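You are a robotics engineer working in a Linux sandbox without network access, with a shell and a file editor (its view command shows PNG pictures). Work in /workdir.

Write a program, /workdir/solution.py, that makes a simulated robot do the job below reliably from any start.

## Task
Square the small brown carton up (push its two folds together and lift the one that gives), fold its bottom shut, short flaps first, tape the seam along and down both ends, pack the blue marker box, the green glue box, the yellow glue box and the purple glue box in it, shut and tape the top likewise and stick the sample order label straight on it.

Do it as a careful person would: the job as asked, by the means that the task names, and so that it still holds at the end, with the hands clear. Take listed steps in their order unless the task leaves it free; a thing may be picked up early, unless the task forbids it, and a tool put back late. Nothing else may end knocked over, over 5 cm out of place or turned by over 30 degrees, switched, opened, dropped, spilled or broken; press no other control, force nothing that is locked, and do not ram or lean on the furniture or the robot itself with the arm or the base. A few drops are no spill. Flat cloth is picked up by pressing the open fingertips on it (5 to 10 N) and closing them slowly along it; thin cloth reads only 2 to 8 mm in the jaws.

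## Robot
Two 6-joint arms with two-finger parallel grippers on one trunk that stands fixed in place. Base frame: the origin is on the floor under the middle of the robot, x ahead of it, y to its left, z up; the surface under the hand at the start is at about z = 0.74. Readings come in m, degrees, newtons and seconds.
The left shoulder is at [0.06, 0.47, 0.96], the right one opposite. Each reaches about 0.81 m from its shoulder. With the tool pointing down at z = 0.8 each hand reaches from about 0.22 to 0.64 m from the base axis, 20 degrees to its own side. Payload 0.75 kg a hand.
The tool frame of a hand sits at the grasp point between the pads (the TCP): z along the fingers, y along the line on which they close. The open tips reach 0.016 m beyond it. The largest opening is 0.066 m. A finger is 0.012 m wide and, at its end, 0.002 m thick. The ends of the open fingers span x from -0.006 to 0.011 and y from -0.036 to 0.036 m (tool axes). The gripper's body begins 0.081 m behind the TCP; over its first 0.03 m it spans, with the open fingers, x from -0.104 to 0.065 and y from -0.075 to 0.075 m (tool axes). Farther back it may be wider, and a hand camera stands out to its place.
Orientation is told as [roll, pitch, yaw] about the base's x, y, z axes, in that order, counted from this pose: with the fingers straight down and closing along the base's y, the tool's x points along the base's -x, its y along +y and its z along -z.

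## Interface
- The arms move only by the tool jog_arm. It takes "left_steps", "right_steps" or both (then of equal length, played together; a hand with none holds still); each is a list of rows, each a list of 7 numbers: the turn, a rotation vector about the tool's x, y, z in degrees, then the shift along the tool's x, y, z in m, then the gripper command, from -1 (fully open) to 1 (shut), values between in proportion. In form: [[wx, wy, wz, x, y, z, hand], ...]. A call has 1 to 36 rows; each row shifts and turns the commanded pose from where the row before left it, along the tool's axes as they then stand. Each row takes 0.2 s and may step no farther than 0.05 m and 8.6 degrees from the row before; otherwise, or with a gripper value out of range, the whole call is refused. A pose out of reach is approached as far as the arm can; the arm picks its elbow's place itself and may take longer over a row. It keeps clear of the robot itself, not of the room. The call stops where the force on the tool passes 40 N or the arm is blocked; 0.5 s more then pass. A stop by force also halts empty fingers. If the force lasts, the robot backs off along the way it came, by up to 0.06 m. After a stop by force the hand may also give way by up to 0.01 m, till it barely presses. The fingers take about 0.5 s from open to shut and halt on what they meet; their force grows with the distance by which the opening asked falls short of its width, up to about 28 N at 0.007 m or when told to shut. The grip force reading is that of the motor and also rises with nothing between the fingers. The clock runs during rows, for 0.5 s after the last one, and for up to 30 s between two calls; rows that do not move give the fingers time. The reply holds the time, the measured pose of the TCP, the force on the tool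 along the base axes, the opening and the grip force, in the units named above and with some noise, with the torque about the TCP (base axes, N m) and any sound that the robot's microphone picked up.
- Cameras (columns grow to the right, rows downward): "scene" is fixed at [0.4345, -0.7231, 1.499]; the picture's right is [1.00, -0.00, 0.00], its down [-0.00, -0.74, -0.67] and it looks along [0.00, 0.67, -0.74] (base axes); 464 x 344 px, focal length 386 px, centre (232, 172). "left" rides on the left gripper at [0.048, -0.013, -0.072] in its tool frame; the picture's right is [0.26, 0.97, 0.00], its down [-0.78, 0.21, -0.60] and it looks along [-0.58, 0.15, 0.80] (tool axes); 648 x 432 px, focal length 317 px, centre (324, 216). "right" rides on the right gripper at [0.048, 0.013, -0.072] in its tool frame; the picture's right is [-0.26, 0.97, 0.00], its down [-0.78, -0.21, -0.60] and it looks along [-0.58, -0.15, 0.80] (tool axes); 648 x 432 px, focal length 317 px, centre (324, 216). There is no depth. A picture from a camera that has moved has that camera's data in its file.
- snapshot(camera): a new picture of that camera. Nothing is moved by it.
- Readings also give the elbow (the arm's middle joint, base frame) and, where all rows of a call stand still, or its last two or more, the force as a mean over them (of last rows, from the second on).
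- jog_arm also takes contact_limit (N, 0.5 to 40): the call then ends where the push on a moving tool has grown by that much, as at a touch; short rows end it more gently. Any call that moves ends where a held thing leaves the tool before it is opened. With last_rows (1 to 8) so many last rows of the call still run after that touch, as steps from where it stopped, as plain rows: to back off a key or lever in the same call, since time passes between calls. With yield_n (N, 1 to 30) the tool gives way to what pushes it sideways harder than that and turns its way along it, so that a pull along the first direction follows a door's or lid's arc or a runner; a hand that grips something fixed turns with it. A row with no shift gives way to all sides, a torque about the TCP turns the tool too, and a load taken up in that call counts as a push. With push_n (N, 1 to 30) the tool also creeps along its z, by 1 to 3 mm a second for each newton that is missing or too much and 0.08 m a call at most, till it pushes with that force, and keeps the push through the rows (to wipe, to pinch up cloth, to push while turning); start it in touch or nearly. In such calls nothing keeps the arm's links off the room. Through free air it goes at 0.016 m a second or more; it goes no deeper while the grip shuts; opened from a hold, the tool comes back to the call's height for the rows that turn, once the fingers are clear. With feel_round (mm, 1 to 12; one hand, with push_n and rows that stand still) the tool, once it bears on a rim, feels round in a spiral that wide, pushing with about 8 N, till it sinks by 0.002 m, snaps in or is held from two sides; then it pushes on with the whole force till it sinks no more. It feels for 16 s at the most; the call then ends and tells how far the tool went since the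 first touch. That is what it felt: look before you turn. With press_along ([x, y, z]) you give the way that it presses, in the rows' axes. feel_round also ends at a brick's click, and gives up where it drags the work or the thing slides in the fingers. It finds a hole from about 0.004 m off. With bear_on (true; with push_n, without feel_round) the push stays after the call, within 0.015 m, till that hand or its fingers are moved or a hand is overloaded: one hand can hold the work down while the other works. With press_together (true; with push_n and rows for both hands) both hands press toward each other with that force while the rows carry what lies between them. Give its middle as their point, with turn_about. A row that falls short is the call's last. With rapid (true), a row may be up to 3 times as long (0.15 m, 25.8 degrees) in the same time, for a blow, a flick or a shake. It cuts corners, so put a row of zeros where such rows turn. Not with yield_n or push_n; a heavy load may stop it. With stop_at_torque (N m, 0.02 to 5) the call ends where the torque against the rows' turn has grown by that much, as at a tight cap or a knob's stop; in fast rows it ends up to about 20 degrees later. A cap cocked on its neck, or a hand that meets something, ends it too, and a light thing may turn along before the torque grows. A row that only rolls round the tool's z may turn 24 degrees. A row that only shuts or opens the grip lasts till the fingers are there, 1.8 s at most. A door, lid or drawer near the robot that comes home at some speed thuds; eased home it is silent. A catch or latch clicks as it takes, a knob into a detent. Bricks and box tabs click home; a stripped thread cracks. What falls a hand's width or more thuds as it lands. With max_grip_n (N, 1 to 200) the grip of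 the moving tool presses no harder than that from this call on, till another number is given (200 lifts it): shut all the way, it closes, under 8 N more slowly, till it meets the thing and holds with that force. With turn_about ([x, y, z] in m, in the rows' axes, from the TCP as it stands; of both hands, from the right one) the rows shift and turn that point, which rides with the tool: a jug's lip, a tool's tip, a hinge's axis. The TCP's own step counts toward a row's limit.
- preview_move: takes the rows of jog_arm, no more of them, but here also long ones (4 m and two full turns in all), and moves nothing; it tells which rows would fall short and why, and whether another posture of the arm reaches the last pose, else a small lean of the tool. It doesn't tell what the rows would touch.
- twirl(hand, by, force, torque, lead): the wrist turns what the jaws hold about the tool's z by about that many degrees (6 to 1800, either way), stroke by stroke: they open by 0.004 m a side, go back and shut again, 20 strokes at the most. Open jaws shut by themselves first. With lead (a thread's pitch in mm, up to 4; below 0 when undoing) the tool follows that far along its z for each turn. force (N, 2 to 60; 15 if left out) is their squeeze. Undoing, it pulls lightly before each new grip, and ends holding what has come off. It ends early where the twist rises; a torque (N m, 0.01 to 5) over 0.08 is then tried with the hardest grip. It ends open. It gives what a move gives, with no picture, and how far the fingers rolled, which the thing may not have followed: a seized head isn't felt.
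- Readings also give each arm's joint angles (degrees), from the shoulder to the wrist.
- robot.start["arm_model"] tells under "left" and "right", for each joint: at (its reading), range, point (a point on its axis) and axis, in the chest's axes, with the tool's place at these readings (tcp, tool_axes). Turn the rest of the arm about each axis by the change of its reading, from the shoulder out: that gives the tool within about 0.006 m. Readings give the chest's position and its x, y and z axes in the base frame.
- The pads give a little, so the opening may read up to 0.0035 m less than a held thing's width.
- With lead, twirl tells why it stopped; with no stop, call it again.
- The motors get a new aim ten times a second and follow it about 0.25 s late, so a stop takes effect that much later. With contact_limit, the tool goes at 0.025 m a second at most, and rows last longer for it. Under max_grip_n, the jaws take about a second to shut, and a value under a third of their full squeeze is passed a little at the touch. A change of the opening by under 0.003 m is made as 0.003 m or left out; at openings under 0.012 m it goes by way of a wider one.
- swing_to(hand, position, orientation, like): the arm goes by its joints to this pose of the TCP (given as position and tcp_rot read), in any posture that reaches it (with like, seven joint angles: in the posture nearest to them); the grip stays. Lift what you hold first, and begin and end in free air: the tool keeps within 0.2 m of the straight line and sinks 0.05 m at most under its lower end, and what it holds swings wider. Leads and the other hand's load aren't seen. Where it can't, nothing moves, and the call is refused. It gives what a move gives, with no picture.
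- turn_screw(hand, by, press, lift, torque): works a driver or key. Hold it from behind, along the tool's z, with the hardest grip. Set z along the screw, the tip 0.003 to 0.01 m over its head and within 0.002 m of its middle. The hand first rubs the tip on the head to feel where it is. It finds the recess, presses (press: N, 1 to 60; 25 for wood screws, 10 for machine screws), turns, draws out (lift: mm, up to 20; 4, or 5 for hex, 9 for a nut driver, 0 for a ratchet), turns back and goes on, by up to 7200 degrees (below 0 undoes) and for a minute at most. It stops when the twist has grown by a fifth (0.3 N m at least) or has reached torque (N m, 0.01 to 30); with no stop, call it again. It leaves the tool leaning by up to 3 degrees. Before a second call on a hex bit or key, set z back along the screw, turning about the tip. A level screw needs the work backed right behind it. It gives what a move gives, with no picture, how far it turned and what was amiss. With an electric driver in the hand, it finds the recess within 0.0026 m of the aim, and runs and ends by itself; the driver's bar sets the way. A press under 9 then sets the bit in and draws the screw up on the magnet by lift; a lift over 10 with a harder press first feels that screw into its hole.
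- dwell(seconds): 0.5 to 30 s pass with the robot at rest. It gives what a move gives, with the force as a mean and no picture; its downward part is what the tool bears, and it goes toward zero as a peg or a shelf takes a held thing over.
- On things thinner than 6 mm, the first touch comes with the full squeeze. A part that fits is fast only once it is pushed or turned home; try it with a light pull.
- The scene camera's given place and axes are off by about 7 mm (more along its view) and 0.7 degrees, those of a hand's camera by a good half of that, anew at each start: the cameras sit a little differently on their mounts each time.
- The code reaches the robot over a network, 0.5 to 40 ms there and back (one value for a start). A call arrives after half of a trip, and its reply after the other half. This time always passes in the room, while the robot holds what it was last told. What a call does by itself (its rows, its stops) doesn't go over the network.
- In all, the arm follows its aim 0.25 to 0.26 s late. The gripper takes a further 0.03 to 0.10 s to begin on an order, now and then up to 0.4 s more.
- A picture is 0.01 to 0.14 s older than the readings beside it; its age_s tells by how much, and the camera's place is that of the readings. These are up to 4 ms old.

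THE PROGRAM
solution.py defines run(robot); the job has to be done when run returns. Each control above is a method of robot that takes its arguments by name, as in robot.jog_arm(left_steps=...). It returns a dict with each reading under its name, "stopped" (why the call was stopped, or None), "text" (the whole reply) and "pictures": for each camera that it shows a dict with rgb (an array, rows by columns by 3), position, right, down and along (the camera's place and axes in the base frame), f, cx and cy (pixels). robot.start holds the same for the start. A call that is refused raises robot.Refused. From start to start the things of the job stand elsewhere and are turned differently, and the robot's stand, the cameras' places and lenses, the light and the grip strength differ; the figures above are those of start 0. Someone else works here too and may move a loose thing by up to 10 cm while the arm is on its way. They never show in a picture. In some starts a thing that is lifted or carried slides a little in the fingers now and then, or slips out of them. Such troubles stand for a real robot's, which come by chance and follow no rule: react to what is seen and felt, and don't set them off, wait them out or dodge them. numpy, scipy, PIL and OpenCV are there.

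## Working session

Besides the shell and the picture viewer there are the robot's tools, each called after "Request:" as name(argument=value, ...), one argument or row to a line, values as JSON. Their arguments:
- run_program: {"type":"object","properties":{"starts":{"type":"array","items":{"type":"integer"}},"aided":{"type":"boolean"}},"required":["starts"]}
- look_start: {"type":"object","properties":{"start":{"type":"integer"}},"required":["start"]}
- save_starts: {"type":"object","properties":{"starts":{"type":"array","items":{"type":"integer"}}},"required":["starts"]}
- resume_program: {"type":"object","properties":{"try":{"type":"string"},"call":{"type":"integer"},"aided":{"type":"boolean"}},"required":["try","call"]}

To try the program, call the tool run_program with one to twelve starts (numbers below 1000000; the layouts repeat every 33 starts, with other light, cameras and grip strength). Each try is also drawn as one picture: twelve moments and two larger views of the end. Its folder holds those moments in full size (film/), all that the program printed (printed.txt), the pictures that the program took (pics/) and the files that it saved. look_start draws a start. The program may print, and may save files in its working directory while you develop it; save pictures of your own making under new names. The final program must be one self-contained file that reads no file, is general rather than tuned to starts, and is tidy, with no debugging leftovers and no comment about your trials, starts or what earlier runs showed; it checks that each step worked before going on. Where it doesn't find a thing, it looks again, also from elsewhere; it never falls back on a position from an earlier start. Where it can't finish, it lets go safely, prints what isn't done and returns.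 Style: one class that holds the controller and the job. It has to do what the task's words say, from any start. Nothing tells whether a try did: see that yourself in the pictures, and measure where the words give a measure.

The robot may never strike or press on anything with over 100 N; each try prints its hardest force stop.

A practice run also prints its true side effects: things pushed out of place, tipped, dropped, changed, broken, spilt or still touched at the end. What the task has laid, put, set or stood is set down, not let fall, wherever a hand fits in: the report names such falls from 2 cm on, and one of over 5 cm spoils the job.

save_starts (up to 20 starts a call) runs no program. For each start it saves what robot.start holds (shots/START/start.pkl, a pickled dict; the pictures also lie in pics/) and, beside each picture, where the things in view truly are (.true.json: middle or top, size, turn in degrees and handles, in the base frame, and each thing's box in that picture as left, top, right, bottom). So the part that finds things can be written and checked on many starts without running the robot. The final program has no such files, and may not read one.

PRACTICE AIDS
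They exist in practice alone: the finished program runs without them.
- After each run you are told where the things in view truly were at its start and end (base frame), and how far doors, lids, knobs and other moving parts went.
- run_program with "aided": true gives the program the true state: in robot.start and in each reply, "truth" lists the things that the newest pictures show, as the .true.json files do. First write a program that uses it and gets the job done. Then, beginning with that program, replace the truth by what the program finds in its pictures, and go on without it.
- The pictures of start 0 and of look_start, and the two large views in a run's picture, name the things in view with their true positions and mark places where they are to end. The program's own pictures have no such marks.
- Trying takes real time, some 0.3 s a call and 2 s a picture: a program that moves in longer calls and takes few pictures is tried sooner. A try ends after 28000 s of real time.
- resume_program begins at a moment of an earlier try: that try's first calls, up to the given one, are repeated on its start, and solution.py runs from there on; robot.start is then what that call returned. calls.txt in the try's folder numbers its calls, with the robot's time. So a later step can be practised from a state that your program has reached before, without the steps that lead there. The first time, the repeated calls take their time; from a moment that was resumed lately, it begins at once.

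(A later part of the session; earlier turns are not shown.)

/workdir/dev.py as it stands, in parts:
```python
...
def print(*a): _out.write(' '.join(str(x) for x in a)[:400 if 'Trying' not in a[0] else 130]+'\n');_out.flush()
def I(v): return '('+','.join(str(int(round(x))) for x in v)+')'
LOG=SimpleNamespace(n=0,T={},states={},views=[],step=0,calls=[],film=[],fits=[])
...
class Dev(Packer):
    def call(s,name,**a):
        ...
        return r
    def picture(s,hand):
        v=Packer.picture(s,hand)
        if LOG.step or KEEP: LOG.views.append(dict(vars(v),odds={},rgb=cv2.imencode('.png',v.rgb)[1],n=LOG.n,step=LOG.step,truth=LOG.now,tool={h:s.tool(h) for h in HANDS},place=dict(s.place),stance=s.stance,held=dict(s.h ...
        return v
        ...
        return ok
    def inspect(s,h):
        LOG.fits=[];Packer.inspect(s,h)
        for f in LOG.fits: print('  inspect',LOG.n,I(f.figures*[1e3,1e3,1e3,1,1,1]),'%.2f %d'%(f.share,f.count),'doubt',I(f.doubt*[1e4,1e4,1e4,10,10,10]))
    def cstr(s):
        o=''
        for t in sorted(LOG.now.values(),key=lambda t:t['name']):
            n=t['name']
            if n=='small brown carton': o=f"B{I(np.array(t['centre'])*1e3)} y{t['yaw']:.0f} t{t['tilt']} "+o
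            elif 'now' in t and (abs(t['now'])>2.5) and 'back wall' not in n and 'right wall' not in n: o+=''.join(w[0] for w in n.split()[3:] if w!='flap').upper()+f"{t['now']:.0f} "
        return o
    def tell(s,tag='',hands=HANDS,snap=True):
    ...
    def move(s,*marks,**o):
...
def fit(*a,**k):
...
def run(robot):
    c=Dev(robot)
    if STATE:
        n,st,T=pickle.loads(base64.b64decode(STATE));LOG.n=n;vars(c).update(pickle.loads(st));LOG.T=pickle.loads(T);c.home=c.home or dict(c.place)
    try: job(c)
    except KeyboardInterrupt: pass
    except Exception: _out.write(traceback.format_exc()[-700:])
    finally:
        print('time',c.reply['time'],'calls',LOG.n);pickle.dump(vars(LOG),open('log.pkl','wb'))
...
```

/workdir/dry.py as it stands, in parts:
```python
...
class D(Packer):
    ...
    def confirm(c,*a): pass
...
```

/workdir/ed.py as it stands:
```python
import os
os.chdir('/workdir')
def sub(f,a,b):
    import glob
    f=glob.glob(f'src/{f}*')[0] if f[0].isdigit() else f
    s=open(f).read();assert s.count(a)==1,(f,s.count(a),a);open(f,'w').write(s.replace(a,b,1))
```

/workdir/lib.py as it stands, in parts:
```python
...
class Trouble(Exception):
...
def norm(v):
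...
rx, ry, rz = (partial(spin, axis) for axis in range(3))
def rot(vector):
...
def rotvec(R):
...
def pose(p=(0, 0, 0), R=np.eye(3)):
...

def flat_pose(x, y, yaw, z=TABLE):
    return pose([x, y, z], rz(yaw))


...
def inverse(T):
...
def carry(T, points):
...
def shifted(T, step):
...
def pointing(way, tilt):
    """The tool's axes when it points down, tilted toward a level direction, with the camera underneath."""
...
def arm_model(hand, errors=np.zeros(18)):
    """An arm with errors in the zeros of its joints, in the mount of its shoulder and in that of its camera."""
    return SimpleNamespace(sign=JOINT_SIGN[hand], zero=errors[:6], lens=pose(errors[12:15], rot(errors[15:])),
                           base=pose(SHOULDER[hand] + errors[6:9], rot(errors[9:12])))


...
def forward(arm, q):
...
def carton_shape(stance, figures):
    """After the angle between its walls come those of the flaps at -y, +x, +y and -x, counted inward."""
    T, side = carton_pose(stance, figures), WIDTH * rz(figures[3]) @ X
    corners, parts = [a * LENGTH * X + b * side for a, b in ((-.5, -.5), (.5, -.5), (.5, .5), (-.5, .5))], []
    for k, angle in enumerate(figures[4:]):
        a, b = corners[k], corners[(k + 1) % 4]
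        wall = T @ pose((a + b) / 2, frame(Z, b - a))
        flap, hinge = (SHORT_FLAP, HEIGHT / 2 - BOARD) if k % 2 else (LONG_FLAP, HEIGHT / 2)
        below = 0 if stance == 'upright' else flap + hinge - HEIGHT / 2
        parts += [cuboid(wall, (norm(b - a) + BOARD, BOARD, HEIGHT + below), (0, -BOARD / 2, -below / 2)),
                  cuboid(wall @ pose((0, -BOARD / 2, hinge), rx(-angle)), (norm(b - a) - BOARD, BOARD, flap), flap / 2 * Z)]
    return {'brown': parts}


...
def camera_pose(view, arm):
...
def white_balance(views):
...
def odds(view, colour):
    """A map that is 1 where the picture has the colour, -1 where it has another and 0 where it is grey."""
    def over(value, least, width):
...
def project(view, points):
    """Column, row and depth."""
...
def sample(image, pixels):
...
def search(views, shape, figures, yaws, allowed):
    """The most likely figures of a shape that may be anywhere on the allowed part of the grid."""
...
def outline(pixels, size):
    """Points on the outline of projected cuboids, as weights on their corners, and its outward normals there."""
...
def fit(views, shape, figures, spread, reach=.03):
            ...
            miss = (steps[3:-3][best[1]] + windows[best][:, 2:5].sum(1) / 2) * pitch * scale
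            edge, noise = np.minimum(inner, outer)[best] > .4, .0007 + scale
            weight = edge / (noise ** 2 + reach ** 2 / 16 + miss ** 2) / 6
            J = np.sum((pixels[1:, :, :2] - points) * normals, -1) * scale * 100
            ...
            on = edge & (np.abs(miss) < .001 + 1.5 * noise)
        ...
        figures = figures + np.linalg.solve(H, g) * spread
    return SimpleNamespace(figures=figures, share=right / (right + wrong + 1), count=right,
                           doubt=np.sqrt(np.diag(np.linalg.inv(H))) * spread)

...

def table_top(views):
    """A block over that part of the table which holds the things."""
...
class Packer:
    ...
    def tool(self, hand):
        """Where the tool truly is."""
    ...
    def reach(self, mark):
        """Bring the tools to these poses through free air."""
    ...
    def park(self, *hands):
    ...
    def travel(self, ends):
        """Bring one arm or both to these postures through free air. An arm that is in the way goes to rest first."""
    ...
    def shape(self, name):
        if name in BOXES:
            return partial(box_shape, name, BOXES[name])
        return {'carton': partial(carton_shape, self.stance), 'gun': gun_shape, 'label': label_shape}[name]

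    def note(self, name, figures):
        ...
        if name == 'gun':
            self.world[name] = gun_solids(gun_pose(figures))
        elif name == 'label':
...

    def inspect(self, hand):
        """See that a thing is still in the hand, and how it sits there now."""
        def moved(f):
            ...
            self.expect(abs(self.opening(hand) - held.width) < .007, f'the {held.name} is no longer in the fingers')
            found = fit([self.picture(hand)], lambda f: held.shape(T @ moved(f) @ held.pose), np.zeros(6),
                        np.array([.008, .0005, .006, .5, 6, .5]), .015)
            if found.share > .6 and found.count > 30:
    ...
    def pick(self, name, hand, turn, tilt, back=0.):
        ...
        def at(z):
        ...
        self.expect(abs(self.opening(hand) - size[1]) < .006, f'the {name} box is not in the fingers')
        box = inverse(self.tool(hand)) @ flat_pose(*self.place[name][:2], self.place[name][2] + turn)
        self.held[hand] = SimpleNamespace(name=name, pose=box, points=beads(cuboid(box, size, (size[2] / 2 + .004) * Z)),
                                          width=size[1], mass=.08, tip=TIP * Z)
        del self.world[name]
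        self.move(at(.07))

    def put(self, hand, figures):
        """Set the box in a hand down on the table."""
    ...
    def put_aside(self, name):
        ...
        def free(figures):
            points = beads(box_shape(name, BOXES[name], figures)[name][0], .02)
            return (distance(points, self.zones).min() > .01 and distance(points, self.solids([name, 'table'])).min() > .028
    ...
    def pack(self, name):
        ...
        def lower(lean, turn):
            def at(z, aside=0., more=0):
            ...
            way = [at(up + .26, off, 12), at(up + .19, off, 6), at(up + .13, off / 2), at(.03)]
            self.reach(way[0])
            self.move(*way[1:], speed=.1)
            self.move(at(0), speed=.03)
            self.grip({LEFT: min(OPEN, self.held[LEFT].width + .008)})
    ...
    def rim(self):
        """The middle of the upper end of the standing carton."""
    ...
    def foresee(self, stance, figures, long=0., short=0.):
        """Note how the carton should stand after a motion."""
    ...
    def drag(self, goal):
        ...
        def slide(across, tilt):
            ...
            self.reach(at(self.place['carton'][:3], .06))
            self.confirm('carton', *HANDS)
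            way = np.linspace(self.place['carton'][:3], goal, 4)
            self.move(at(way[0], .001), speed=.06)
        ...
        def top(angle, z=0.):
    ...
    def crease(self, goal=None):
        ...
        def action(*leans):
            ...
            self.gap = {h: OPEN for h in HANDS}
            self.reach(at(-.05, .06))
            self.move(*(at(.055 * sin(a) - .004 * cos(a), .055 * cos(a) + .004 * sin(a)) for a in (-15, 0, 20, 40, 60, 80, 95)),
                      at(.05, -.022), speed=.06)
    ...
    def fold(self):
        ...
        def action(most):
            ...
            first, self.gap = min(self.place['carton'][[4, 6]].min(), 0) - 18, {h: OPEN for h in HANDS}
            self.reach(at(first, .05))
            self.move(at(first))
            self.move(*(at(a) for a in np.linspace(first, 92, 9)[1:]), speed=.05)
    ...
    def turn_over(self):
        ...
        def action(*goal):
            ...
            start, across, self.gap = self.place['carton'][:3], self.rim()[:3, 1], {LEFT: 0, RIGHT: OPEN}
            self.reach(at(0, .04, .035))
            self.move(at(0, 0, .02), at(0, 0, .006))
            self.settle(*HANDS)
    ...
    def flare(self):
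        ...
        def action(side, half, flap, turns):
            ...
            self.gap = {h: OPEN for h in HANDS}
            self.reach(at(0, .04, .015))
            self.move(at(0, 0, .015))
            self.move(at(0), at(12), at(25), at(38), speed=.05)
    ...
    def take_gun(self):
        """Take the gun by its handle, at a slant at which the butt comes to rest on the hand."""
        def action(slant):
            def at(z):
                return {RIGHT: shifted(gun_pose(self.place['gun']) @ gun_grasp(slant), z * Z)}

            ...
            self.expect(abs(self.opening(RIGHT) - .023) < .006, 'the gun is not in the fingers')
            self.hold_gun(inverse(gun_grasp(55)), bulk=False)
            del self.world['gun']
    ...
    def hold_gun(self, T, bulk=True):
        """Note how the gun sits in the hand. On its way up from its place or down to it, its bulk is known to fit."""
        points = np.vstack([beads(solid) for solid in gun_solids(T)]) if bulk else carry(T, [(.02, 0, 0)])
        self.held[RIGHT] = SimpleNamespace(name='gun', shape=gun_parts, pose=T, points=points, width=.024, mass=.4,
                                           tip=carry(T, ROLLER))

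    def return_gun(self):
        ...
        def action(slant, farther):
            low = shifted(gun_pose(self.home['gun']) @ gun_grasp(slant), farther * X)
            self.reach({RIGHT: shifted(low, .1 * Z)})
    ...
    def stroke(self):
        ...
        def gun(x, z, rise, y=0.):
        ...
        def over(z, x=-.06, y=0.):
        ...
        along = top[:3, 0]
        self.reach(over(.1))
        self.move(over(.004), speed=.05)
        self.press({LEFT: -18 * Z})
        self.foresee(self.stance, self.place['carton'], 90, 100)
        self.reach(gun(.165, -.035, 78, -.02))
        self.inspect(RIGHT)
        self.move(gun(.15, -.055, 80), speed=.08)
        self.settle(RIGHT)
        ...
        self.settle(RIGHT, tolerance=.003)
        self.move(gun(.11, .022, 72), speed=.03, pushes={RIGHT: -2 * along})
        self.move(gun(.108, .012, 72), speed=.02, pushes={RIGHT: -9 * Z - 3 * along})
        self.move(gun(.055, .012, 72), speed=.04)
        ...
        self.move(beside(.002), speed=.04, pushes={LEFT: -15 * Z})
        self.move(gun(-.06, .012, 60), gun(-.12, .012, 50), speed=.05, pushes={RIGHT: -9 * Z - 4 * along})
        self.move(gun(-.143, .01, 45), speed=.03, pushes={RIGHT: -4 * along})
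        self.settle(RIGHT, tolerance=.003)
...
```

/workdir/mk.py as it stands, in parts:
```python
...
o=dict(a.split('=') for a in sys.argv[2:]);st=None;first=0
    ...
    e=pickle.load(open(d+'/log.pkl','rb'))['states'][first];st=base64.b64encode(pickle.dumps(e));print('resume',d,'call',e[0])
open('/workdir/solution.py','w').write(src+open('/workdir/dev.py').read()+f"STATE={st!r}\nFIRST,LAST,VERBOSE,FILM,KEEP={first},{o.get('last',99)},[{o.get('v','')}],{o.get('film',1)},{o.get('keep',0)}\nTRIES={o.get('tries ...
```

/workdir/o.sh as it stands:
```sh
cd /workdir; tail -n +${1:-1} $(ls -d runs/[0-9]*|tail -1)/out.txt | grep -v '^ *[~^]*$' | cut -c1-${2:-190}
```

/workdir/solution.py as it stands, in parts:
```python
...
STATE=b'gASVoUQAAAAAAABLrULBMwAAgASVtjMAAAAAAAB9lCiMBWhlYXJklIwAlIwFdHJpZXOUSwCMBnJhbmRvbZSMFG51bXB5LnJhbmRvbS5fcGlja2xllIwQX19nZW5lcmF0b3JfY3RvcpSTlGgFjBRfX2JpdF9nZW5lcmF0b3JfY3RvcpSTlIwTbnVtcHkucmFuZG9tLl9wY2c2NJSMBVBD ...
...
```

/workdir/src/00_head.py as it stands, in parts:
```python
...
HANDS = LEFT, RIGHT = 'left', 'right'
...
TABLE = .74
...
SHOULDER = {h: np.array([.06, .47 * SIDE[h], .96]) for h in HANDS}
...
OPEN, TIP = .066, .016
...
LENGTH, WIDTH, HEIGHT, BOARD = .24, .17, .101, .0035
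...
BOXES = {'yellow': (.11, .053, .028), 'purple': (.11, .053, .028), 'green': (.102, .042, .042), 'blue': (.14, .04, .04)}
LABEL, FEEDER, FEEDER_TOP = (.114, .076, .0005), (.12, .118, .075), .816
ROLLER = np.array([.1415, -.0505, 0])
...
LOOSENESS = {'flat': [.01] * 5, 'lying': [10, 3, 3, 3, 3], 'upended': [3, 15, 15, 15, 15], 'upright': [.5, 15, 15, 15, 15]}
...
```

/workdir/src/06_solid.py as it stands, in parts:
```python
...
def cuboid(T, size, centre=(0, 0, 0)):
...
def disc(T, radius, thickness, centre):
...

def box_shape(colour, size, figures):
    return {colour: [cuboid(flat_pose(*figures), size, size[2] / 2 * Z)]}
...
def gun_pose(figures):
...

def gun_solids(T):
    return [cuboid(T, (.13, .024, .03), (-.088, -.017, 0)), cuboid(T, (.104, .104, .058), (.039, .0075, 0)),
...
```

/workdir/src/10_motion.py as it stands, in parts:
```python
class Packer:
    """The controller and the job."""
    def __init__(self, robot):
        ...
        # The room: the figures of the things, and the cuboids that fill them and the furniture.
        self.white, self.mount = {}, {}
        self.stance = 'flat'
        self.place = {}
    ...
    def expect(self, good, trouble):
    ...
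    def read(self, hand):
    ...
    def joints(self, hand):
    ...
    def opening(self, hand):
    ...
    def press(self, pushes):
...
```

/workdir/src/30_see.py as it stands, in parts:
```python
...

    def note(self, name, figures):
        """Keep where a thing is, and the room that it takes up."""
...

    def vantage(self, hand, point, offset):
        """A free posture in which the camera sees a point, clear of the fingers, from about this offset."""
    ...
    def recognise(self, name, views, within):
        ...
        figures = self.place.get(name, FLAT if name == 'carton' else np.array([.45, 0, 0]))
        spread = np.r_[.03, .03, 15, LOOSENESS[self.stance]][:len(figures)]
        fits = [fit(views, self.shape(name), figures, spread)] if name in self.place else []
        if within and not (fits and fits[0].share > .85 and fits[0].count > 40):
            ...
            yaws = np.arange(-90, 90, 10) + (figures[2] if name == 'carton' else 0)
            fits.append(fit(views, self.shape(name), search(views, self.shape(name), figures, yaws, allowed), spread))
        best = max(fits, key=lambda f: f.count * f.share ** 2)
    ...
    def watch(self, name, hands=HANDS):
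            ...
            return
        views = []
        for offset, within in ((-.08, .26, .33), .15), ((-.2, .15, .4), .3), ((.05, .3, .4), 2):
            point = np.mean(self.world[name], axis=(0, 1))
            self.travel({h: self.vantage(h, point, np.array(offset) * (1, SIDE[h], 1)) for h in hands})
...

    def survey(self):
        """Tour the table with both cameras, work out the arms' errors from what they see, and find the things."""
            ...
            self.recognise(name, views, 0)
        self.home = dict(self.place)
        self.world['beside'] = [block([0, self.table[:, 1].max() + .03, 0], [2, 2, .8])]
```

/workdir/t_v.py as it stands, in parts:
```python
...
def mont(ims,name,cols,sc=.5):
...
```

View /workdir/v/a.png

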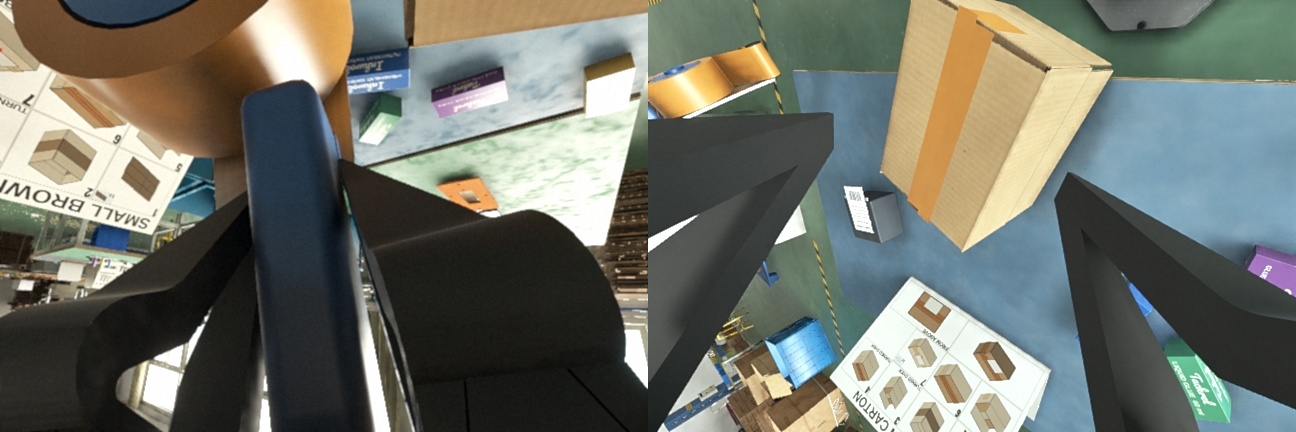

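```bash
cd /workdir && python3 - <<'E'
from ed import *
s=open('src/06_solid.py').read()
a=s.index('def box_shape(');b=s.index('def gun_solids(')
s=s[:a]+'''def resting(name, figures):
    return flat_pose(*figures, {'gun': TABLE + .029, 'label': FEEDER_TOP}.get(name, TABLE))


def posed_shape(name, T):
    if name == 'gun':
        return {'orange': disc(T, .0545, .048, (.039, .0075, 0)),
                'blue': [cuboid(T, (.118, .024, .03), (-.094, -.017, 0))] + disc(T, .037, .001, (.039, .0075, .025))}
    if name == 'label':
        return {'white': [cuboid(T, LABEL)]}
    return {name: [cuboid(T, BOXES[name], BOXES[name][2] / 2 * Z)]}


def resting_shape(name, figures):
    return posed_shape(name, resting(name, figures))


def gun_grasp(slant):
    return pose([-.055, -.017, -.003], pointing(-X, -slant))


'''+s[b:]
open('src/06_solid.py','w').write(s)
sub('30','''        if name in BOXES:
            return partial(box_shape, name, BOXES[name])
        return {'carton': partial(carton_shape, self.stance), 'gun': gun_shape, 'label': label_shape}[name]
''','''        return partial(carton_shape, self.stance) if name == 'carton' else partial(resting_shape, name)
''')
sub('30','gun_solids(gun_pose(figures))','gun_solids(resting(name, figures))')
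sub('40','box_shape(name, BOXES[name], figures)','resting_shape(name, figures)')
sub('60',"gun_pose(self.place['gun'])","resting('gun', self.place['gun'])")
sub('60',"gun_pose(self.home['gun'])","resting('gun', self.home['gun'])")
sub('60',"""name='gun', shape=gun_parts, pose=T, points=points, width=.024, mass=.4,
                                           tip""","name='gun', pose=T, points=points, width=.024, mass=.4, tip")
sub('60',"inverse(gun_grasp(55))","inverse(gun_grasp(54))")
sub('30','def inspect(self, hand):','def inspect(self, hand, cameras):')
sub('30','''            found = fit([self.picture(hand)], lambda f: held.shape(T @ moved(f) @ held.pose), np.zeros(6),
                        np.array([.008, .0005, .006, .5, 6, .5]), .015)''','''            found = fit([self.picture(h) for h in cameras], lambda f: posed_shape(held.name, T @ moved(f) @ held.pose),
                        np.zeros(6), np.array([.008, .001, .006, .5, 5, .5]), .015)''')
sub('60','''        self.reach(over(.1))
        self.move(over(.004), speed=.05)
        self.press({LEFT: -18 * Z})
        self.foresee(self.stance, self.place['carton'], 90, 100)
        self.reach(gun(.165, -.035, 78, -.02))
        self.inspect(RIGHT)
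''','''        self.reach({**over(.1), **gun(.165, -.025, 78)})
        self.inspect(RIGHT, [LEFT])
        self.confirm('carton', LEFT)
        self.move(over(.004), speed=.05)
        self.press({LEFT: -18 * Z})
        self.foresee(self.stance, self.place['carton'], 90, 100)
''')
sub('60','speed=.05, pushes={RIGHT: -9 * Z - 4 * along})','speed=.05, pushes={RIGHT: -9 * Z - along})')
sub('60','pushes={RIGHT: -4 * along})','pushes={RIGHT: -2 * along})')
sub('60','pushes={RIGHT: -9 * Z - 3 * along})','pushes={RIGHT: -9 * Z - 2 * along})')
sub('dev.py','''    def inspect(s,h):
        LOG.fits=[];Packer.inspect(s,h)''','''    def inspect(s,*h):
        LOG.fits=[];Packer.inspect(s,*h)''')
sub('40','''        self.move(at(.07))
''','''        self.move(at(.07))
        self.inspect(hand, [hand])
''')
sub('40','''            self.reach(way[0])
''','''            self.reach(way[0])
            self.confirm('carton', LEFT)
''')
for a in("self.reach(at(-.05, .06))\n","self.reach(at(first, .05))\n","self.reach(at(0, .04, .035))\n","self.reach(at(0, .04, .015))\n"):
    sub('50',a,a+"            self.confirm('carton', *HANDS)\n")
sub('dev.py','''    def cstr(s):''','''    def confirm(s,*a):
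        try: Packer.confirm(s,*a)
        except Trouble as e:
            if not LENIENT: raise
            print('  (would stop)',e)
    def cstr(s):''')
sub('mk.py',"TRIES={o.get('tries',3)}","TRIES={o.get('tries',3)};LENIENT={o.get('lenient',0)}")
E
grep -n "box_shape\|gun_pose\|gun_shape\|label_shape\|gun_parts" src/*.py t_v.py dry.py t_s.py| head; python3 mk.py lib && OMP_NUM_THREADS=1 python3 dry.py 26 && python3 mk.py dev from=070:6 last=13 v=6 lenient=1 tries=2
```

```text
26 [  0.49  -0.13 -84.  ]->[  0.45  -0.06 -91.  ] y(0.38,0.46,-90) g(0.36,0.46,-90) b(0.36,0.44,-90) ok 9s
resume /workdir/runs/070_start26 call 173
```

Request:
resume_program(
  try="070_start26",
  call=173,
  aided=true,
)

```text
start 26: the program ran to its end; ended at 625 s after 210 calls; force stops 0; side effects: none; picture: runs/073_start26/film.png
truly, at the start (base frame, m): small brown carton middle [0.478, -0.049, 0.742], turned -84.0 degrees; blue marker box middle [0.68, 0.209, 0.76], turned -24.0 degrees; small brown carton inside top [0.433, -0.054, 0.828], turned -84.0 degrees; green glue box middle [0.718, 0.331, 0.761], turned 36.0 degrees; yellow glue box middle [0.544, 0.165, 0.754], turned -94.0 degrees; purple glue box middle [0.562, 0.355, 0.754], turned -4.0 degrees; sample order label middle [0.636, -0.388, 0.815], turned -79.0 degrees; small brown carton left bottom flap middle [0.385, -0.024, 0.749], turned to 0.0 degrees (shut 90.0, open 0.0); small brown carton front bottom flap middle [0.385, -0.059, 0.742], turned to 0.0 degrees (shut 90.0, open 0.0); small brown carton back bottom flap middle [0.402, -0.228, 0.752], turned to 0.0 degrees (shut 90.0, open 0.0); small brown carton left wall middle [0.474, -0.015, 0.749], turned to 2.0 degrees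 (shut 90.0, open 0.0); small brown carton back wall middle [0.496, -0.218, 0.752], turned to 178.0 degrees (shut 90.0, open 0.0); small brown carton left top flap middle [0.564, -0.005, 0.749], turned to 0.0 degrees (shut 90.0, open 0.0); small brown carton front top flap middle [0.571, -0.04, 0.742], turned to 0.0 degrees (shut 90.0, open 0.0); small brown carton back top flap middle [0.589, -0.209, 0.752], turned to 0.0 degrees (shut 90.0, open 0.0)
truly, at the end (base frame, m): small brown carton middle [0.357, -0.072, 0.792], turned 154.0 degrees; blue marker box middle [0.385, 0.007, 0.805], turned -116.0 degrees; green glue box middle [0.413, 0.058, 0.768], turned -25.0 degrees; yellow glue box middle [0.411, -0.031, 0.761], turned 64.0 degrees; purple glue box middle [0.342, 0.001, 0.761], turned -111.0 degrees; sample order label middle [0.636, -0.388, 0.815], turned -79.0 degrees; small brown carton back top flap middle [0.435, 0.1, 0.884], turned to -20.2 degrees (shut 90.0, open 0.0); small brown carton front top flap middle [0.351, -0.086, 0.884], turned to -20.3 degrees (shut 90.0, open 0.0); small brown carton right top flap middle [0.27, 0.066, 0.88], turned to -19.2 degrees (shut 90.0, open 0.0); small brown carton left top flap middle [0.516, -0.052, 0.88], turned to -19.8 degrees (shut 90.0, open 0.0); small brown carton back wall middle [0.428, 0.086, 0.792], turned to 92.3 degrees (shut 90.0, open 0.0); small brown carton right wall middle [0.283, 0.061, 0.792], turned to 87.7 degrees (shut 90.0, open 0.0); small brown carton left wall middle [0.502, -0.046, 0.792], turned to 87.7 degrees (shut 90.0, open 0.0); small brown carton right bottom flap middle [0.323, 0.043, 0.746], turned to 90.0 degrees (shut 90.0, open 0.0); small brown carton front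 bottom flap middle [0.376, -0.033, 0.742], turned to 90.3 degrees (shut 90.0, open 0.0); small brown carton left bottom flap middle [0.463, -0.029, 0.746], turned to 90.0 degrees (shut 90.0, open 0.0)
truly, parts that move: small brown carton left bottom flap turns from 90 (shut) to 0 (open) degrees: 0 at the start, 0 to 104.8 on the way, 90 at the end; small brown carton front bottom flap turns from 90 (shut) to 0 (open) degrees: 0 at the start, 0 to 90.6 on the way, 90.3 at the end; small brown carton back bottom flap turns from 90 (shut) to 0 (open) degrees: 0 at the start, 0 to 90.6 on the way, 90.3 at the end; small brown carton left wall turns from 90 (shut) to 0 (open) degrees: 2 at the start, 2 to 87.7 on the way, 87.7 at the end; small brown carton back wall turns from 90 (shut) to 0 (open) degrees: 178 at the start, 92.3 to 178 on the way, 92.3 at the end; small brown carton left top flap turns from 90 (shut) to 0 (open) degrees: 0 at the start, -39.7 to 0.8 on the way, -19.8 at the end; small brown carton front top flap turns from 90 (shut) to 0 (open) degrees: 0 at the start, -40.8 to 2.1 on the way, -20.3 at the end; small brown carton back top flap turns from 90 (shut) to 0 (open) degrees: 0 at the start, -40.7 to 2.6 on the way, -20.2 at the end
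```

```bash
/workdir/o.sh 3 | sed 's/LB105 //; s/RB105 //; s/LW88 //; s/B(3[45].,-6.,87.) y-2. t90//'
```

```text
  see 176 gun  (535,-528,2) moved(0,3,-1) err(1,4,0) 0.78 240
[178]  R(479,-546,804) e(-2,1,-2) F(1,0,3) g50|  BB52 
[181]  R(481,-546,764) e(0,1,-2) F(-3,1,4) g50|  BB52 
[187]  R(480,-545,853) e(-1,2,-3) F(0,0,-8) g22| roller(509,-407,-89) model(510,-405,-89)  BB52 
  do stroke [] [0, 0]
  inspect 191 (0,0,5,0,-2,0) 0.34 71 doubt (11,10,12,5,9,5)
  see 192 carton  (381,13,-24,87,52,100,51,100) moved(-6,1,1) err(-7,4,0) 0.90 216
[194]  L(326,40,958) e(0,-2,10) F(-1,-1,9) g65| BB80 FB79 
[197]  R(524,-47,1063) e(1,1,-12) F(10,8,0) g22| roller(153,6,-66) model(150,-2,-67) BB91 FB90 
[200]  R(511,-42,1072) e(1,0,-3) F(10,7,-1) g22| roller(137,7,-57) model(136,-1,-58) BB91 FB90 
    202 heard: rip
[203]  R(485,-27,1141) e(-12,9,13) F(-5,-8,-6) g22| roller(125,19,13) model(111,10,12) BB91 FB90 
[205]  R(482,-28,1151) e(1,1,2) F(6,6,0) g22| roller(134,12,24) model(133,3,24) BB91 FB90 
[207]  R(459,-14,1142) e(-3,6,-7) F(8,9,2) g22| roller(105,11,14) model(102,3,14) BB91 FB90 
    208 heard: rip
[209]  R(456,-17,1139) e(-4,2,0) F(7,7,9) g22| roller(102,9,11) model(101,2,12) BB91 BT3 FB91 
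    210 heard: rip, rip
[211]  R(409,4,1139) e(-3,0,0) F(6,6,7) g22| roller(54,7,11) model(51,-1,12) BB91 BT3 FB91 
[214]  L(311,48,961) e(-1,1,-3) F(3,-6,-1) g66| BB91 FB91 
[216]  L(453,64,956) e(-2,1,-2) F(-6,5,-1) g66| BB91 FB91 
[218]  L(454,62,947) e(-2,-1,7) F(5,-1,20) g66| BB91 FB91 
    219 heard: rip, rip, rip, rip
[220]  R(187,109,1113) e(-1,0,-1) F(1,-9,0) g22| roller(-119,7,11) model(-123,-1,10) BB91 FB91 
[222]  R(150,126,1102) e(-5,1,-1) F(1,-7,-6) g22| roller(-146,8,8) model(-150,0,8) BB91 FB91 
[227]  R(148,128,1071) e(1,-1,-2) F(-1,2,-2) g22| roller(-141,7,-17) model(-144,-1,-17) BB91 FB91 
    228 heard: rip
[229]  R(153,125,1065) e(4,-2,-1) F(-5,12,-2) g22| roller(-137,7,-24) model(-129,-3,-15) BB91 FB91 
    230 heard: rip
[231]  R(152,127,1019) e(8,-2,-3) F(-2,-3,-4) g23| roller(-136,7,-69) model(-126,-3,-57) BB91 FB91 
[233]  R(145,133,1035) e(5,1,-7) F(0,4,-5) g23| roller(-165,9,-67) model(-153,-1,-56) BB91 FB91 
    234 heard: snap
[235]  R(113,81,1143) e(-1,3,-8) F(-1,12,-1) g22| roller(-203,-48,25) model(-190,-59,33) BB91 FB91 
[237]  L(455,64,993) e(0,1,-5) F(1,0,-2) g66| BB91 FB91 
  see 240 carton  (385,15,-26,89,89,100,87,100) moved(-2,3,-1) err(-1,2,-1) 0.98 202
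[241] end  BB91 FB91 
== 7 put the gun down n241 t354
  do action [50, 0] [0]
  see 249 gun  (541,-528,2) moved(5,3,-1) err(1,4,0) 0.78 239
[250] end  BB91 
== 8 turn the carton over n250 t373
  do action [0.385, 0.01, -25.0] [0, 1]
  see 255 carton  (385,15,-26,88,91,100,91,100) moved(0,1,0) err(-1,3,-1) 0.66 291
  see 271 carton  (386,12,-27,91,1,-1,3,-3) moved(1,2,-2) err(1,2,0) 0.58 214 0.21 81
[272] end B(349,-69,792) y153 t90 BB91 FB90 RB104 
== 9 spread the top flaps n272 t424
  do action [] [0, 0]
  see 276 carton NOT (386,12,-27,91,1,-1,3,-3) moved(0,0,0) err(1,2,0) 0.34 124
  (would stop) the carton is not where it was
  do action [] [0, 0]
  see 284 carton NOT (386,12,-27,90,-19,0,-19,0) moved(0,0,0) err(0,1,0) 0.50 161
  (would stop) the carton is not where it was
  see 292 carton  (388,13,-26,91,-20,-21,-20,-24) moved(2,2,0) err(2,0,0) 0.52 262 0.51 259
[293] end B(351,-66,792) y154 t90 BT-20 FB90 FT-20 LT-20 RB103 RT-19 
== 10 pack the yellow box n293 t464
  do pick [0, 22] [0]
  see 296 yellow  (381,461,-90) moved(1,1,0) err(-1,4,0) 0.99 67
  inspect 302 (-1,-2,3,0,-1,0) 0.99 119 doubt (12,6,9,5,8,5)
  do lower [0, 0] [0]
  see 304 carton NOT (388,13,-26,91,-20,-21,-20,-24) moved(0,0,0) err(2,0,0) 0.00 1
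  (would stop) the carton is not where it was
[309] end B(351,-66,792) y154 t90 BT-20 FB90 FT-20 LB93 LT-20 RT-19 
== 11 pack the purple box n309 t492
  do pick [0, 22] [0]
  see 311 purple  (560,358,-4) moved(-1,-1,0) err(-2,3,0) 0.99 69
  inspect 316 (-1,0,2,0,-1,0) 0.99 133 doubt (9,4,7,5,7,4)
  do lower [0, 0] [0]
  see 318 carton NOT (388,13,-26,91,-20,-21,-20,-24) moved(0,0,0) err(2,0,0) 0.19 34
  (would stop) the carton is not where it was
[323] end B(357,-72,792) y154 t90 BB90 BT-20 FT-20 LB93 LT-20 RB98 RT-19 
== 12 pack the green box n323 t521
  do carry_off ['left', 0, 35, 0.025] [0]
  see 325 green  (716,333,37) moved(-1,-2,0) err(-2,2,1) 0.98 49
  inspect 333 (-2,-1,3,0,-1,0) 0.99 89 doubt (9,5,15,5,19,5)
  do land [0.36, 0.46, -90] [0]
  do pick [0, 0] [0]
  see 340 green  (356,463,-90) moved(-4,3,0) err(0,3,0) 0.60 52
  inspect 348 (-5,-1,6,0,-2,0) 0.50 78 doubt (45,9,21,5,21,5)
  do lower [0, 0] [0]
  see 350 carton NOT (388,13,-26,91,-20,-21,-20,-24) moved(0,0,0) err(-4,6,0) 0.20 38
  (would stop) the carton is not where it was
[355] end B(357,-72,792) y154 t90 BB90 BT-20 FT-20 LT-20 RB92 RT-19 
== 13 pack the blue box n355 t578
  do carry_off ['left', 0, 25, 0] [0]
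  see 357 blue  (680,211,-24) moved(0,0,0) err(0,2,0) 0.99 66
  inspect 363 (1,0,1,0,0,0) 0.84 125 doubt (39,7,28,5,9,5)
  do land [0.36, 0.44, -90] [0]
  do pick [0, 22] [0]
  see 369 blue  (358,442,-90) moved(-2,2,0) err(0,4,0) 0.98 63
  inspect 376 (-1,-1,3,0,0,0) 0.99 116 doubt (50,5,25,5,11,4)
  do lower [0, 0] [0]
  see 378 carton NOT (388,13,-26,91,-20,-21,-20,-24) moved(0,0,0) err(-4,6,0) 0.21 39
  (would stop) the carton is not where it was
[383] end B(357,-72,792) y154 t90 BB90 BT-20 FB90 FT-20 LT-20 RB90 RT-19 
time 625.3 calls 383
```

```bash
cd /workdir && cat > ov.py <<'E'
"""ov.py RUN n,n,... [cols scale] : hand views with the outline of the noted shapes; green = on colour edge"""
import sys,glob,pickle,lib
from lib import *
from t_v import mont
def load(r):
    L=pickle.load(open(glob.glob(f'/workdir/runs/{r}*')[0]+'/log.pkl','rb'));V={}
    for d in L['views']:
        v=SimpleNamespace(**d);v.rgb=cv2.imdecode(v.rgb,1);V[v.n]=v
    return L,V
def draw(im,v,sh):
    for col,parts in sh.items():
        px=project(v,np.array(parts));w,nr=outline(px,im.shape[:2]);P=(w@px.reshape(-1,3))[:,:2]
        if not len(P): continue
        i,o=(sample(odds(v,col),(P+k*nr)[None])[0] for k in(-4,4))
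        for p,a,b in zip(P,i,o): cv2.circle(im,tuple(np.int32(p*4)),6,(0,255,0) if min(a,-b)>.4 else(255,0,0) if a<-.5 else(255,0,255) if b>.5 else(255,255,0),-1,cv2.LINE_AA,2)
    return im
def shapes(v,names):
    S=[]
    for n in names:
        if n=='held': S+=[posed_shape(h.name,v.tool[k]@h.pose) for k,h in v.held.items() if h]
        else: S.append(carton_shape(v.stance,v.place[n]) if n=='carton' else resting_shape(n,v.place[n]))
    return S
if __name__=='__main__':
    L,V=load(sys.argv[1]);W=[]
    for a in sys.argv[2].split(','):
        n,*names=a.split(':');v=V[int(n)];im=v.rgb.copy()
        for sh in shapes(v,names or['carton']): draw(im,v,sh)
        W.append(im)
    mont(W,'/workdir/v/a.png',int(sys.argv[3]) if len(sys.argv)>3 else 2,float(sys.argv[4]) if len(sys.argv)>4 else 1.)
E
python3 ov.py 073 191:held,270,271,275,304,348:held 2 1
```

```text
(no output)
```

View /workdir/v/a.png

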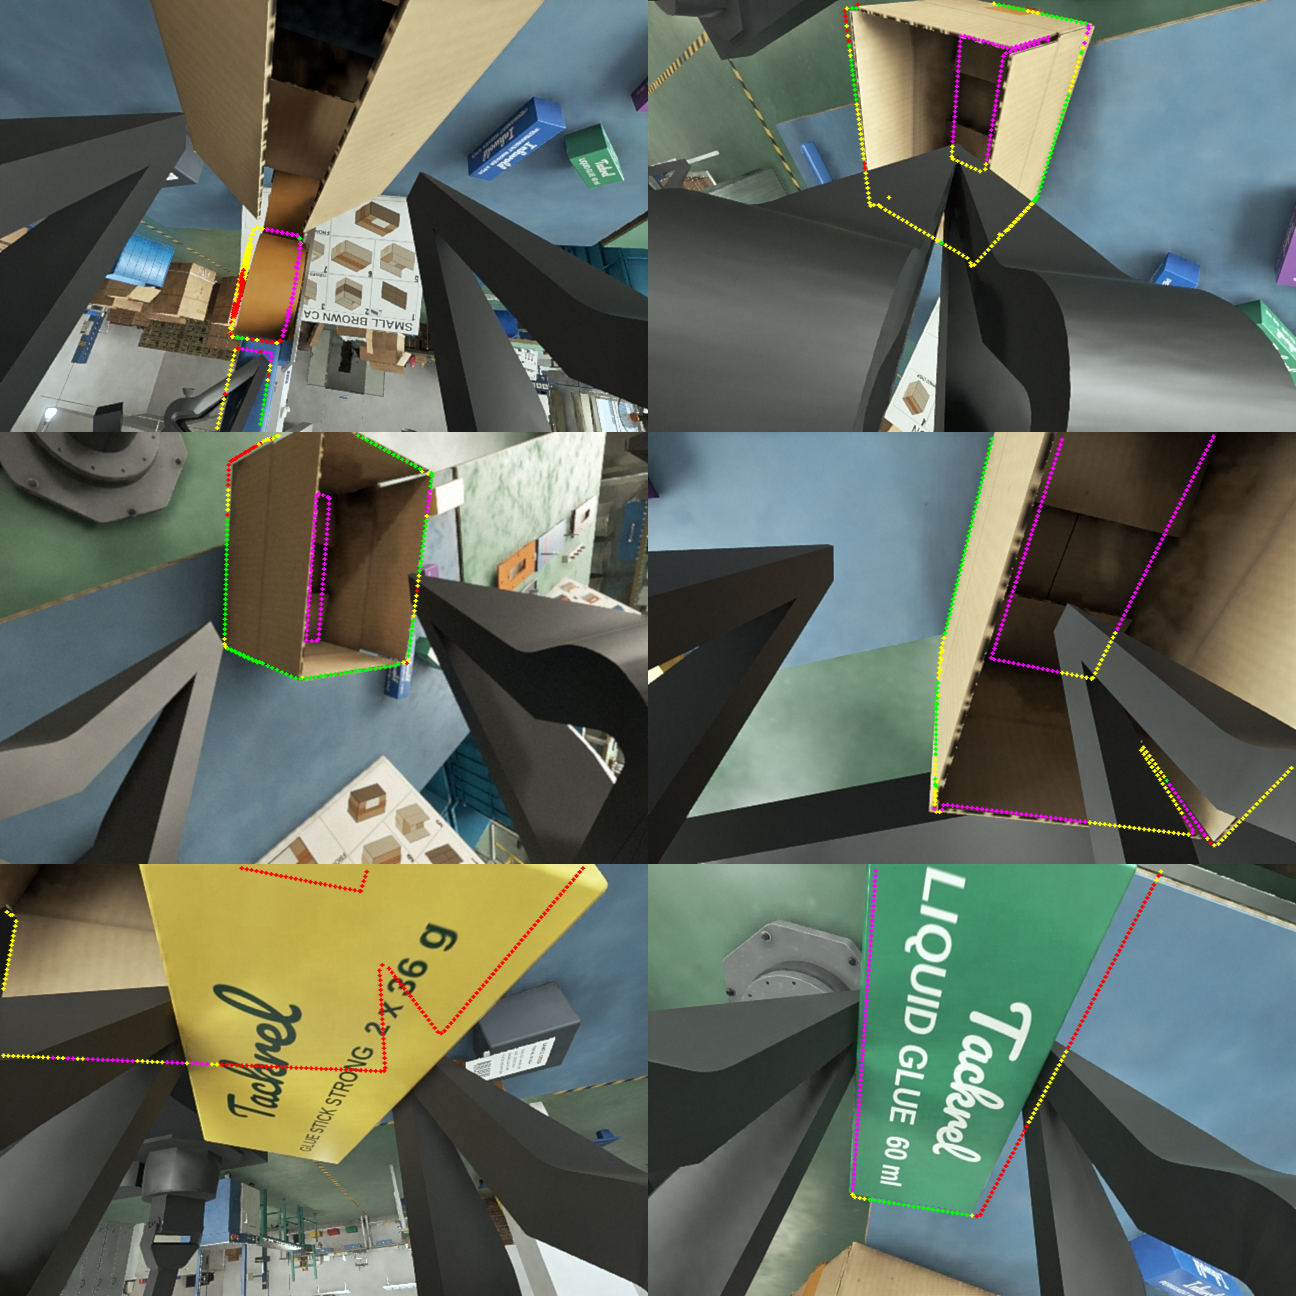

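```bash
cd /workdir && python3 - <<'E'
from ed import *
sub('06',"""    return {'brown': parts}""","""    return {'brown': parts + [cuboid(T, (LENGTH, WIDTH, BOARD), -HEIGHT / 2 * Z)] * (stance == 'upright')}""")
sub('05','''def flat_pose(''','''def screw(figures):
    """A pose from a shift and a rotation vector."""
    return pose(figures[:3], rot(figures[3:]))


def flat_pose(''')
sub('05','''lens=pose(errors[12:15], rot(errors[15:])),
                           base=pose(SHOULDER[hand] + errors[6:9], rot(errors[9:12])))''','''lens=screw(errors[12:]),
                           base=shifted(screw(errors[6:12]), SHOULDER[hand]))''')
sub('08','count=right,','count=right, wrong=wrong,')
sub('08','''def table_top(''','''def correction(view, shapes):
    """The small motion of a camera that brings known shapes into their places in its picture."""
    def moved(f):
        T = view.pose @ inverse(screw(f)) @ inverse(view.pose)
        return {colour: carry(T, parts) for shape in shapes for colour, parts in shape.items()}

    return screw(fit([view], moved, np.zeros(6), np.array([.007, .007, .012, .7, .7, .7]), .025).figures)


def table_top(''')
s=open('src/30_see.py').read()
a=s.index('    def picture(');b=s.index('    def vantage(')
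s=s[:a]+'''    def picture(self, camera):
        shot = self.call('snapshot', camera=camera)['pictures'][camera]
        told = pose(shot['position'], np.column_stack([shot['right'], shot['down'], shot['along']]))
        view = SimpleNamespace(hand=camera, pose=told @ self.lens, rgb=np.ascontiguousarray(shot['rgb']), odds={},
                               white=self.white.get(camera), f=shot['f'], centre=np.array([shot['cx'], shot['cy']]) - .5)
        if camera in HANDS:
            self.mount[camera], view.q = inverse(self.read(camera)) @ told, self.joints(camera)
            view.mount = inverse(forward(self.nominal[camera], view.q)) @ told
            view.pose = camera_pose(view, self.arm[camera])
        return view

'''+s[b:]
a=s.index('    def confirm(');b=s.index('    def survey(')
s=s[:a]+'''    def confirm(self, name, camera='scene'):
        """With the hands over a thing, see that it is still there."""
        if not self.rehearsal:
            found = fit([self.picture(camera)], self.shape(name), self.place[name], self.spread(name))
            change = found.figures - self.place[name]
            self.expect(found.wrong < found.count + 10 and norm(change[:2]) < .012 and abs(change[2]) < 6,
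                        f'the {name} is not where it was')
            if camera in HANDS and found.share > .8:
                self.note(name, found.figures)

    def inspect(self, hand, camera):
        """See that a thing is still in the hand, and how it sits there now."""
        if not self.rehearsal:
            held, T = self.held[hand], self.tool(hand)
            self.expect(abs(self.opening(hand) - held.width) < .007, f'the {held.name} is no longer in the fingers')
            found = fit([self.picture(camera)], lambda f: posed_shape(held.name, T @ screw(f) @ held.pose),
                        np.zeros(6), np.array([.008, .001, .006, .5, 5, .5]), .015)
            if found.share > .6 and found.count > 30:
                held.pose, held.points = screw(found.figures) @ held.pose, carry(screw(found.figures), held.points)

'''+s[b:]
open('src/30_see.py','w').write(s)
sub('30','''    def note(self''','''    def spread(self, name):
        return np.array([.03, .03, 15] + LOOSENESS[self.stance] * (name == 'carton'))

    def note(self''')
sub('30','''        spread = np.r_[.03, .03, 15, LOOSENESS[self.stance]][:len(figures)]
        fits = [fit(views, self.shape(name), figures, spread)] if name in self.place else []''','''        shape, spread = self.shape(name), self.spread(name)
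        fits = [fit(views, shape, figures, spread)] if name in self.place else []''')
sub('30','fit(views, self.shape(name), search(views, self.shape(name), figures','fit(views, shape, search(views, shape, figures')
sub('30','''        views = []
        for offset, within''','''        views = []
        self.gap.update({h: OPEN for h in hands if not self.held[h]})
        for offset, within''')
sub('30','''        self.home = dict(self.place)
''','''        self.home = dict(self.place)
        self.align_scene()
''')
sub('30','''    def survey(self):''','''    def align_scene(self):
        view = self.picture('scene')
        view.white = self.white['scene'] = white_balance([view])
        self.lens = self.lens @ correction(view, [self.shape(name)(self.place[name]) for name in ('gun', 'carton', *BOXES)])

    def survey(self):''')
sub('10','''        self.white, self.mount = {}, {}
''','''        self.white, self.mount, self.lens = {}, {}, pose()
''')
for f in('50','40','60'):
    import glob,re
    f=glob.glob(f'src/{f}*')[0];s=open(f).read();s=re.sub(r"confirm\('carton', [^)]*\)","confirm('carton')",s);open(f,'w').write(s)
sub('40','self.inspect(hand, [hand])','self.inspect(hand, hand)')
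sub('60','self.inspect(RIGHT, [LEFT])','self.inspect(RIGHT, LEFT)')
sub('40','''        box = inverse(self.tool(hand)) @ flat_pose(*self.place[name][:2], self.place[name][2] + turn)
''','''        box = inverse(at(0)[hand]) @ flat_pose(*self.place[name][:2], self.place[name][2] + turn)
''')
sub('dev.py','''        try: Packer.confirm(s,*a)
''','''        try:
            LOG.fits=[];b=s.place[a[0]]
            try: Packer.confirm(s,*a)
            finally:
                for f in LOG.fits: print('  conf',LOG.n,a[0],I((f.figures-b)[:3]*[1e3,1e3,1]),f.count,f.wrong)
''')
sub('dev.py',"c.home=c.home or dict(c.place)","c.home=c.home or dict(c.place)\n    if STATE and 'scene' not in c.white: c.align_scene();print('scene',I(c.lens[:3,3]*1e3),I(rotvec(c.lens[:3,:3])*10),LOG.fits[-1].share,LOG.fits[-1].count)")
E
cat > ex/q2.py <<'E'
def job(c):
    LOG.step=6;c.park(LEFT);c.take_gun();top=c.rim()@pose(.002*Z);c.flip={LEFT:0,RIGHT:0}
    def gun(x, z, rise, y=0.):
        R = np.column_stack([ry(rise) @ X, ry(rise) @ Z, -Y])
        return {RIGHT: top @ pose((x, y, z) - R @ ROLLER, R) @ inverse(c.held[RIGHT].pose)}
    for z in(-.025,.04):
        c.reach(gun(.165,z,78));c.tell('',[RIGHT]);p=carry(top,(.18,0,z+.06))
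        for o in((-.2,0,.22),(-.05,.25,.15),(-.14,.14,.25)):
            c.travel({LEFT:c.vantage(LEFT,p,top[:3,:3]@o)});c.inspect(RIGHT,LEFT);c.hold_gun(inverse(gun_grasp(54)))
    c.inspect(RIGHT,RIGHT);c.confirm('carton')
E
python3 mk.py dev from=070:6 ex=ex/q2.py
```

```text
resume /workdir/runs/070_start26 call 173
```

Request:
resume_program(
  try="070_start26",
  call=173,
  aided=true,
)

```text
start 26: the program ran to its end; ended at 297 s after 18 calls; force stops 0; side effects: sample gun is still touched; picture: runs/074_start26/film.png
truly, at the start (base frame, m): small brown carton middle [0.478, -0.049, 0.742], turned -84.0 degrees; blue marker box middle [0.68, 0.209, 0.76], turned -24.0 degrees; small brown carton inside top [0.433, -0.054, 0.828], turned -84.0 degrees; green glue box middle [0.718, 0.331, 0.761], turned 36.0 degrees; yellow glue box middle [0.544, 0.165, 0.754], turned -94.0 degrees; purple glue box middle [0.562, 0.355, 0.754], turned -4.0 degrees; sample order label middle [0.636, -0.388, 0.815], turned -79.0 degrees; small brown carton left bottom flap middle [0.385, -0.024, 0.749], turned to 0.0 degrees (shut 90.0, open 0.0); small brown carton front bottom flap middle [0.385, -0.059, 0.742], turned to 0.0 degrees (shut 90.0, open 0.0); small brown carton back bottom flap middle [0.402, -0.228, 0.752], turned to 0.0 degrees (shut 90.0, open 0.0); small brown carton left wall middle [0.474, -0.015, 0.749], turned to 2.0 degrees (shut 90.0, open 0.0); small brown carton back wall middle [0.496, -0.218, 0.752], turned to 178.0 degrees (shut 90.0, open 0.0); small brown carton left top flap middle [0.564, -0.005, 0.749], turned to 0.0 degrees (shut 90.0, open 0.0); small brown carton front top flap middle [0.571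, -0.04, 0.742], turned to 0.0 degrees (shut 90.0, open 0.0); small brown carton back top flap middle [0.589, -0.209, 0.752], turned to 0.0 degrees (shut 90.0, open 0.0)
truly, at the end (base frame, m): small brown carton middle [0.349, -0.069, 0.876], turned -24.0 degrees; blue marker box middle [0.68, 0.209, 0.76], turned -24.0 degrees; small brown carton inside top [0.385, 0.01, 0.921], turned -24.0 degrees; green glue box middle [0.718, 0.331, 0.761], turned 36.0 degrees; yellow glue box middle [0.382, 0.457, 0.754], turned 90.0 degrees; purple glue box middle [0.562, 0.355, 0.754], turned -4.0 degrees; sample order label middle [0.636, -0.388, 0.815], turned -79.0 degrees; blue tape gun middle [0.553, -0.071, 1.052], turned -34.0 degrees; small brown carton right bottom flap middle [0.462, -0.023, 0.912], turned to 105.0 degrees (shut 90.0, open 0.0); small brown carton back bottom flap middle [0.413, 0.056, 0.954], turned to 51.8 degrees (shut 90.0, open 0.0); small brown carton front bottom flap middle [0.363, -0.038, 0.954], turned to 51.9 degrees (shut 90.0, open 0.0); small brown carton right wall middle [0.499, -0.041, 0.876], turned to 87.7 degrees (shut 90.0, open 0.0); small brown carton back wall middle [0.427, 0.087, 0.876], turned to 92.3 degrees (shut 90.0, open 0.0); small brown carton left bottom flap middle [0.314, 0.041, 0.912], turned to 104.8 degrees (shut 90.0, open 0.0); small brown carton left wall middle [0.277, 0.059, 0.876], turned to 87.7 degrees (shut 90.0, open 0.0); small brown carton back top flap middle [0.427, 0.086, 0.783], turned to 0.3 degrees (shut 90.0, open 0.0)
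truly, parts that move: small brown carton left bottom flap turns from 90 (shut) to 0 (open) degrees: 0 at the start, 0 to 104.8 on the way, 104.8 at the end; small brown carton front bottom flap turns from 90 (shut) to 0 (open) degrees: 0 at the start, 0 to 51.9 on the way, 51.9 at the end; small brown carton back bottom flap turns from 90 (shut) to 0 (open) degrees: 0 at the start, 0 to 51.8 on the way, 51.8 at the end; small brown carton left wall turns from 90 (shut) to 0 (open) degrees: 2 at the start, 2 to 87.7 on the way, 87.7 at the end; small brown carton back wall turns from 90 (shut) to 0 (open) degrees: 178 at the start, 92.3 to 178 on the way, 92.3 at the end; small brown carton left top flap turns from 90 (shut) to 0 (open) degrees: 0 at the start, 0 to 0.8 on the way, 0.8 at the end; small brown carton front top flap turns from 90 (shut) to 0 (open) degrees: 0 at the start, 0 to 2.1 on the way, 2.1 at the end; small brown carton back top flap turns from 90 (shut) to 0 (open) degrees: 0 at the start, 0 to 0.3 on the way, 0.3 at the end
```

```bash
cd /workdir; ./o.sh; python3 ov.py 074 $(grep inspect runs/074*/out.txt | head -6 | awk '{printf "%s%s:held", (NR>1?",":""), $2}') 3 .8
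```

```text
scene (-3,4,-4) (-4,-2,0) 0.9801980198019802 198
  do action [50] [0]
  conf 177 gun (0,3,-1) 235 64
[185]  R(530,-52,1103) e(0,0,-2) F(-8,-6,-9) g22| roller(166,-12,-27) model(164,-1,-27) B(349,-69,876) y-24 t90 BB52 FB52 LB105 LW88 RB105 
  inspect 187 (4,0,5,0,2,0) 0.44 90 doubt (16,10,19,5,6,5)
  inspect 189 (2,-1,-2,0,2,0) 0.54 52 doubt (50,8,29,5,25,5)
  inspect 191 (5,-1,-2,0,0,0) 0.46 63 doubt (25,9,18,5,15,5)
Traceback (most recent call last):
  File "solution.py", line 1653, in run
    try: job(c)
  File "solution.py", line 1668, in job
    c.reach(gun(.165,z,78));c.tell('',[RIGHT]);p=carry(top,(.18,0,z+.06))
  File "solution.py", line 811, in reach
    raise Trouble('the place is out of reach')
<run_path>.Trouble: the place is out of reach
time 297.3 calls 191
```

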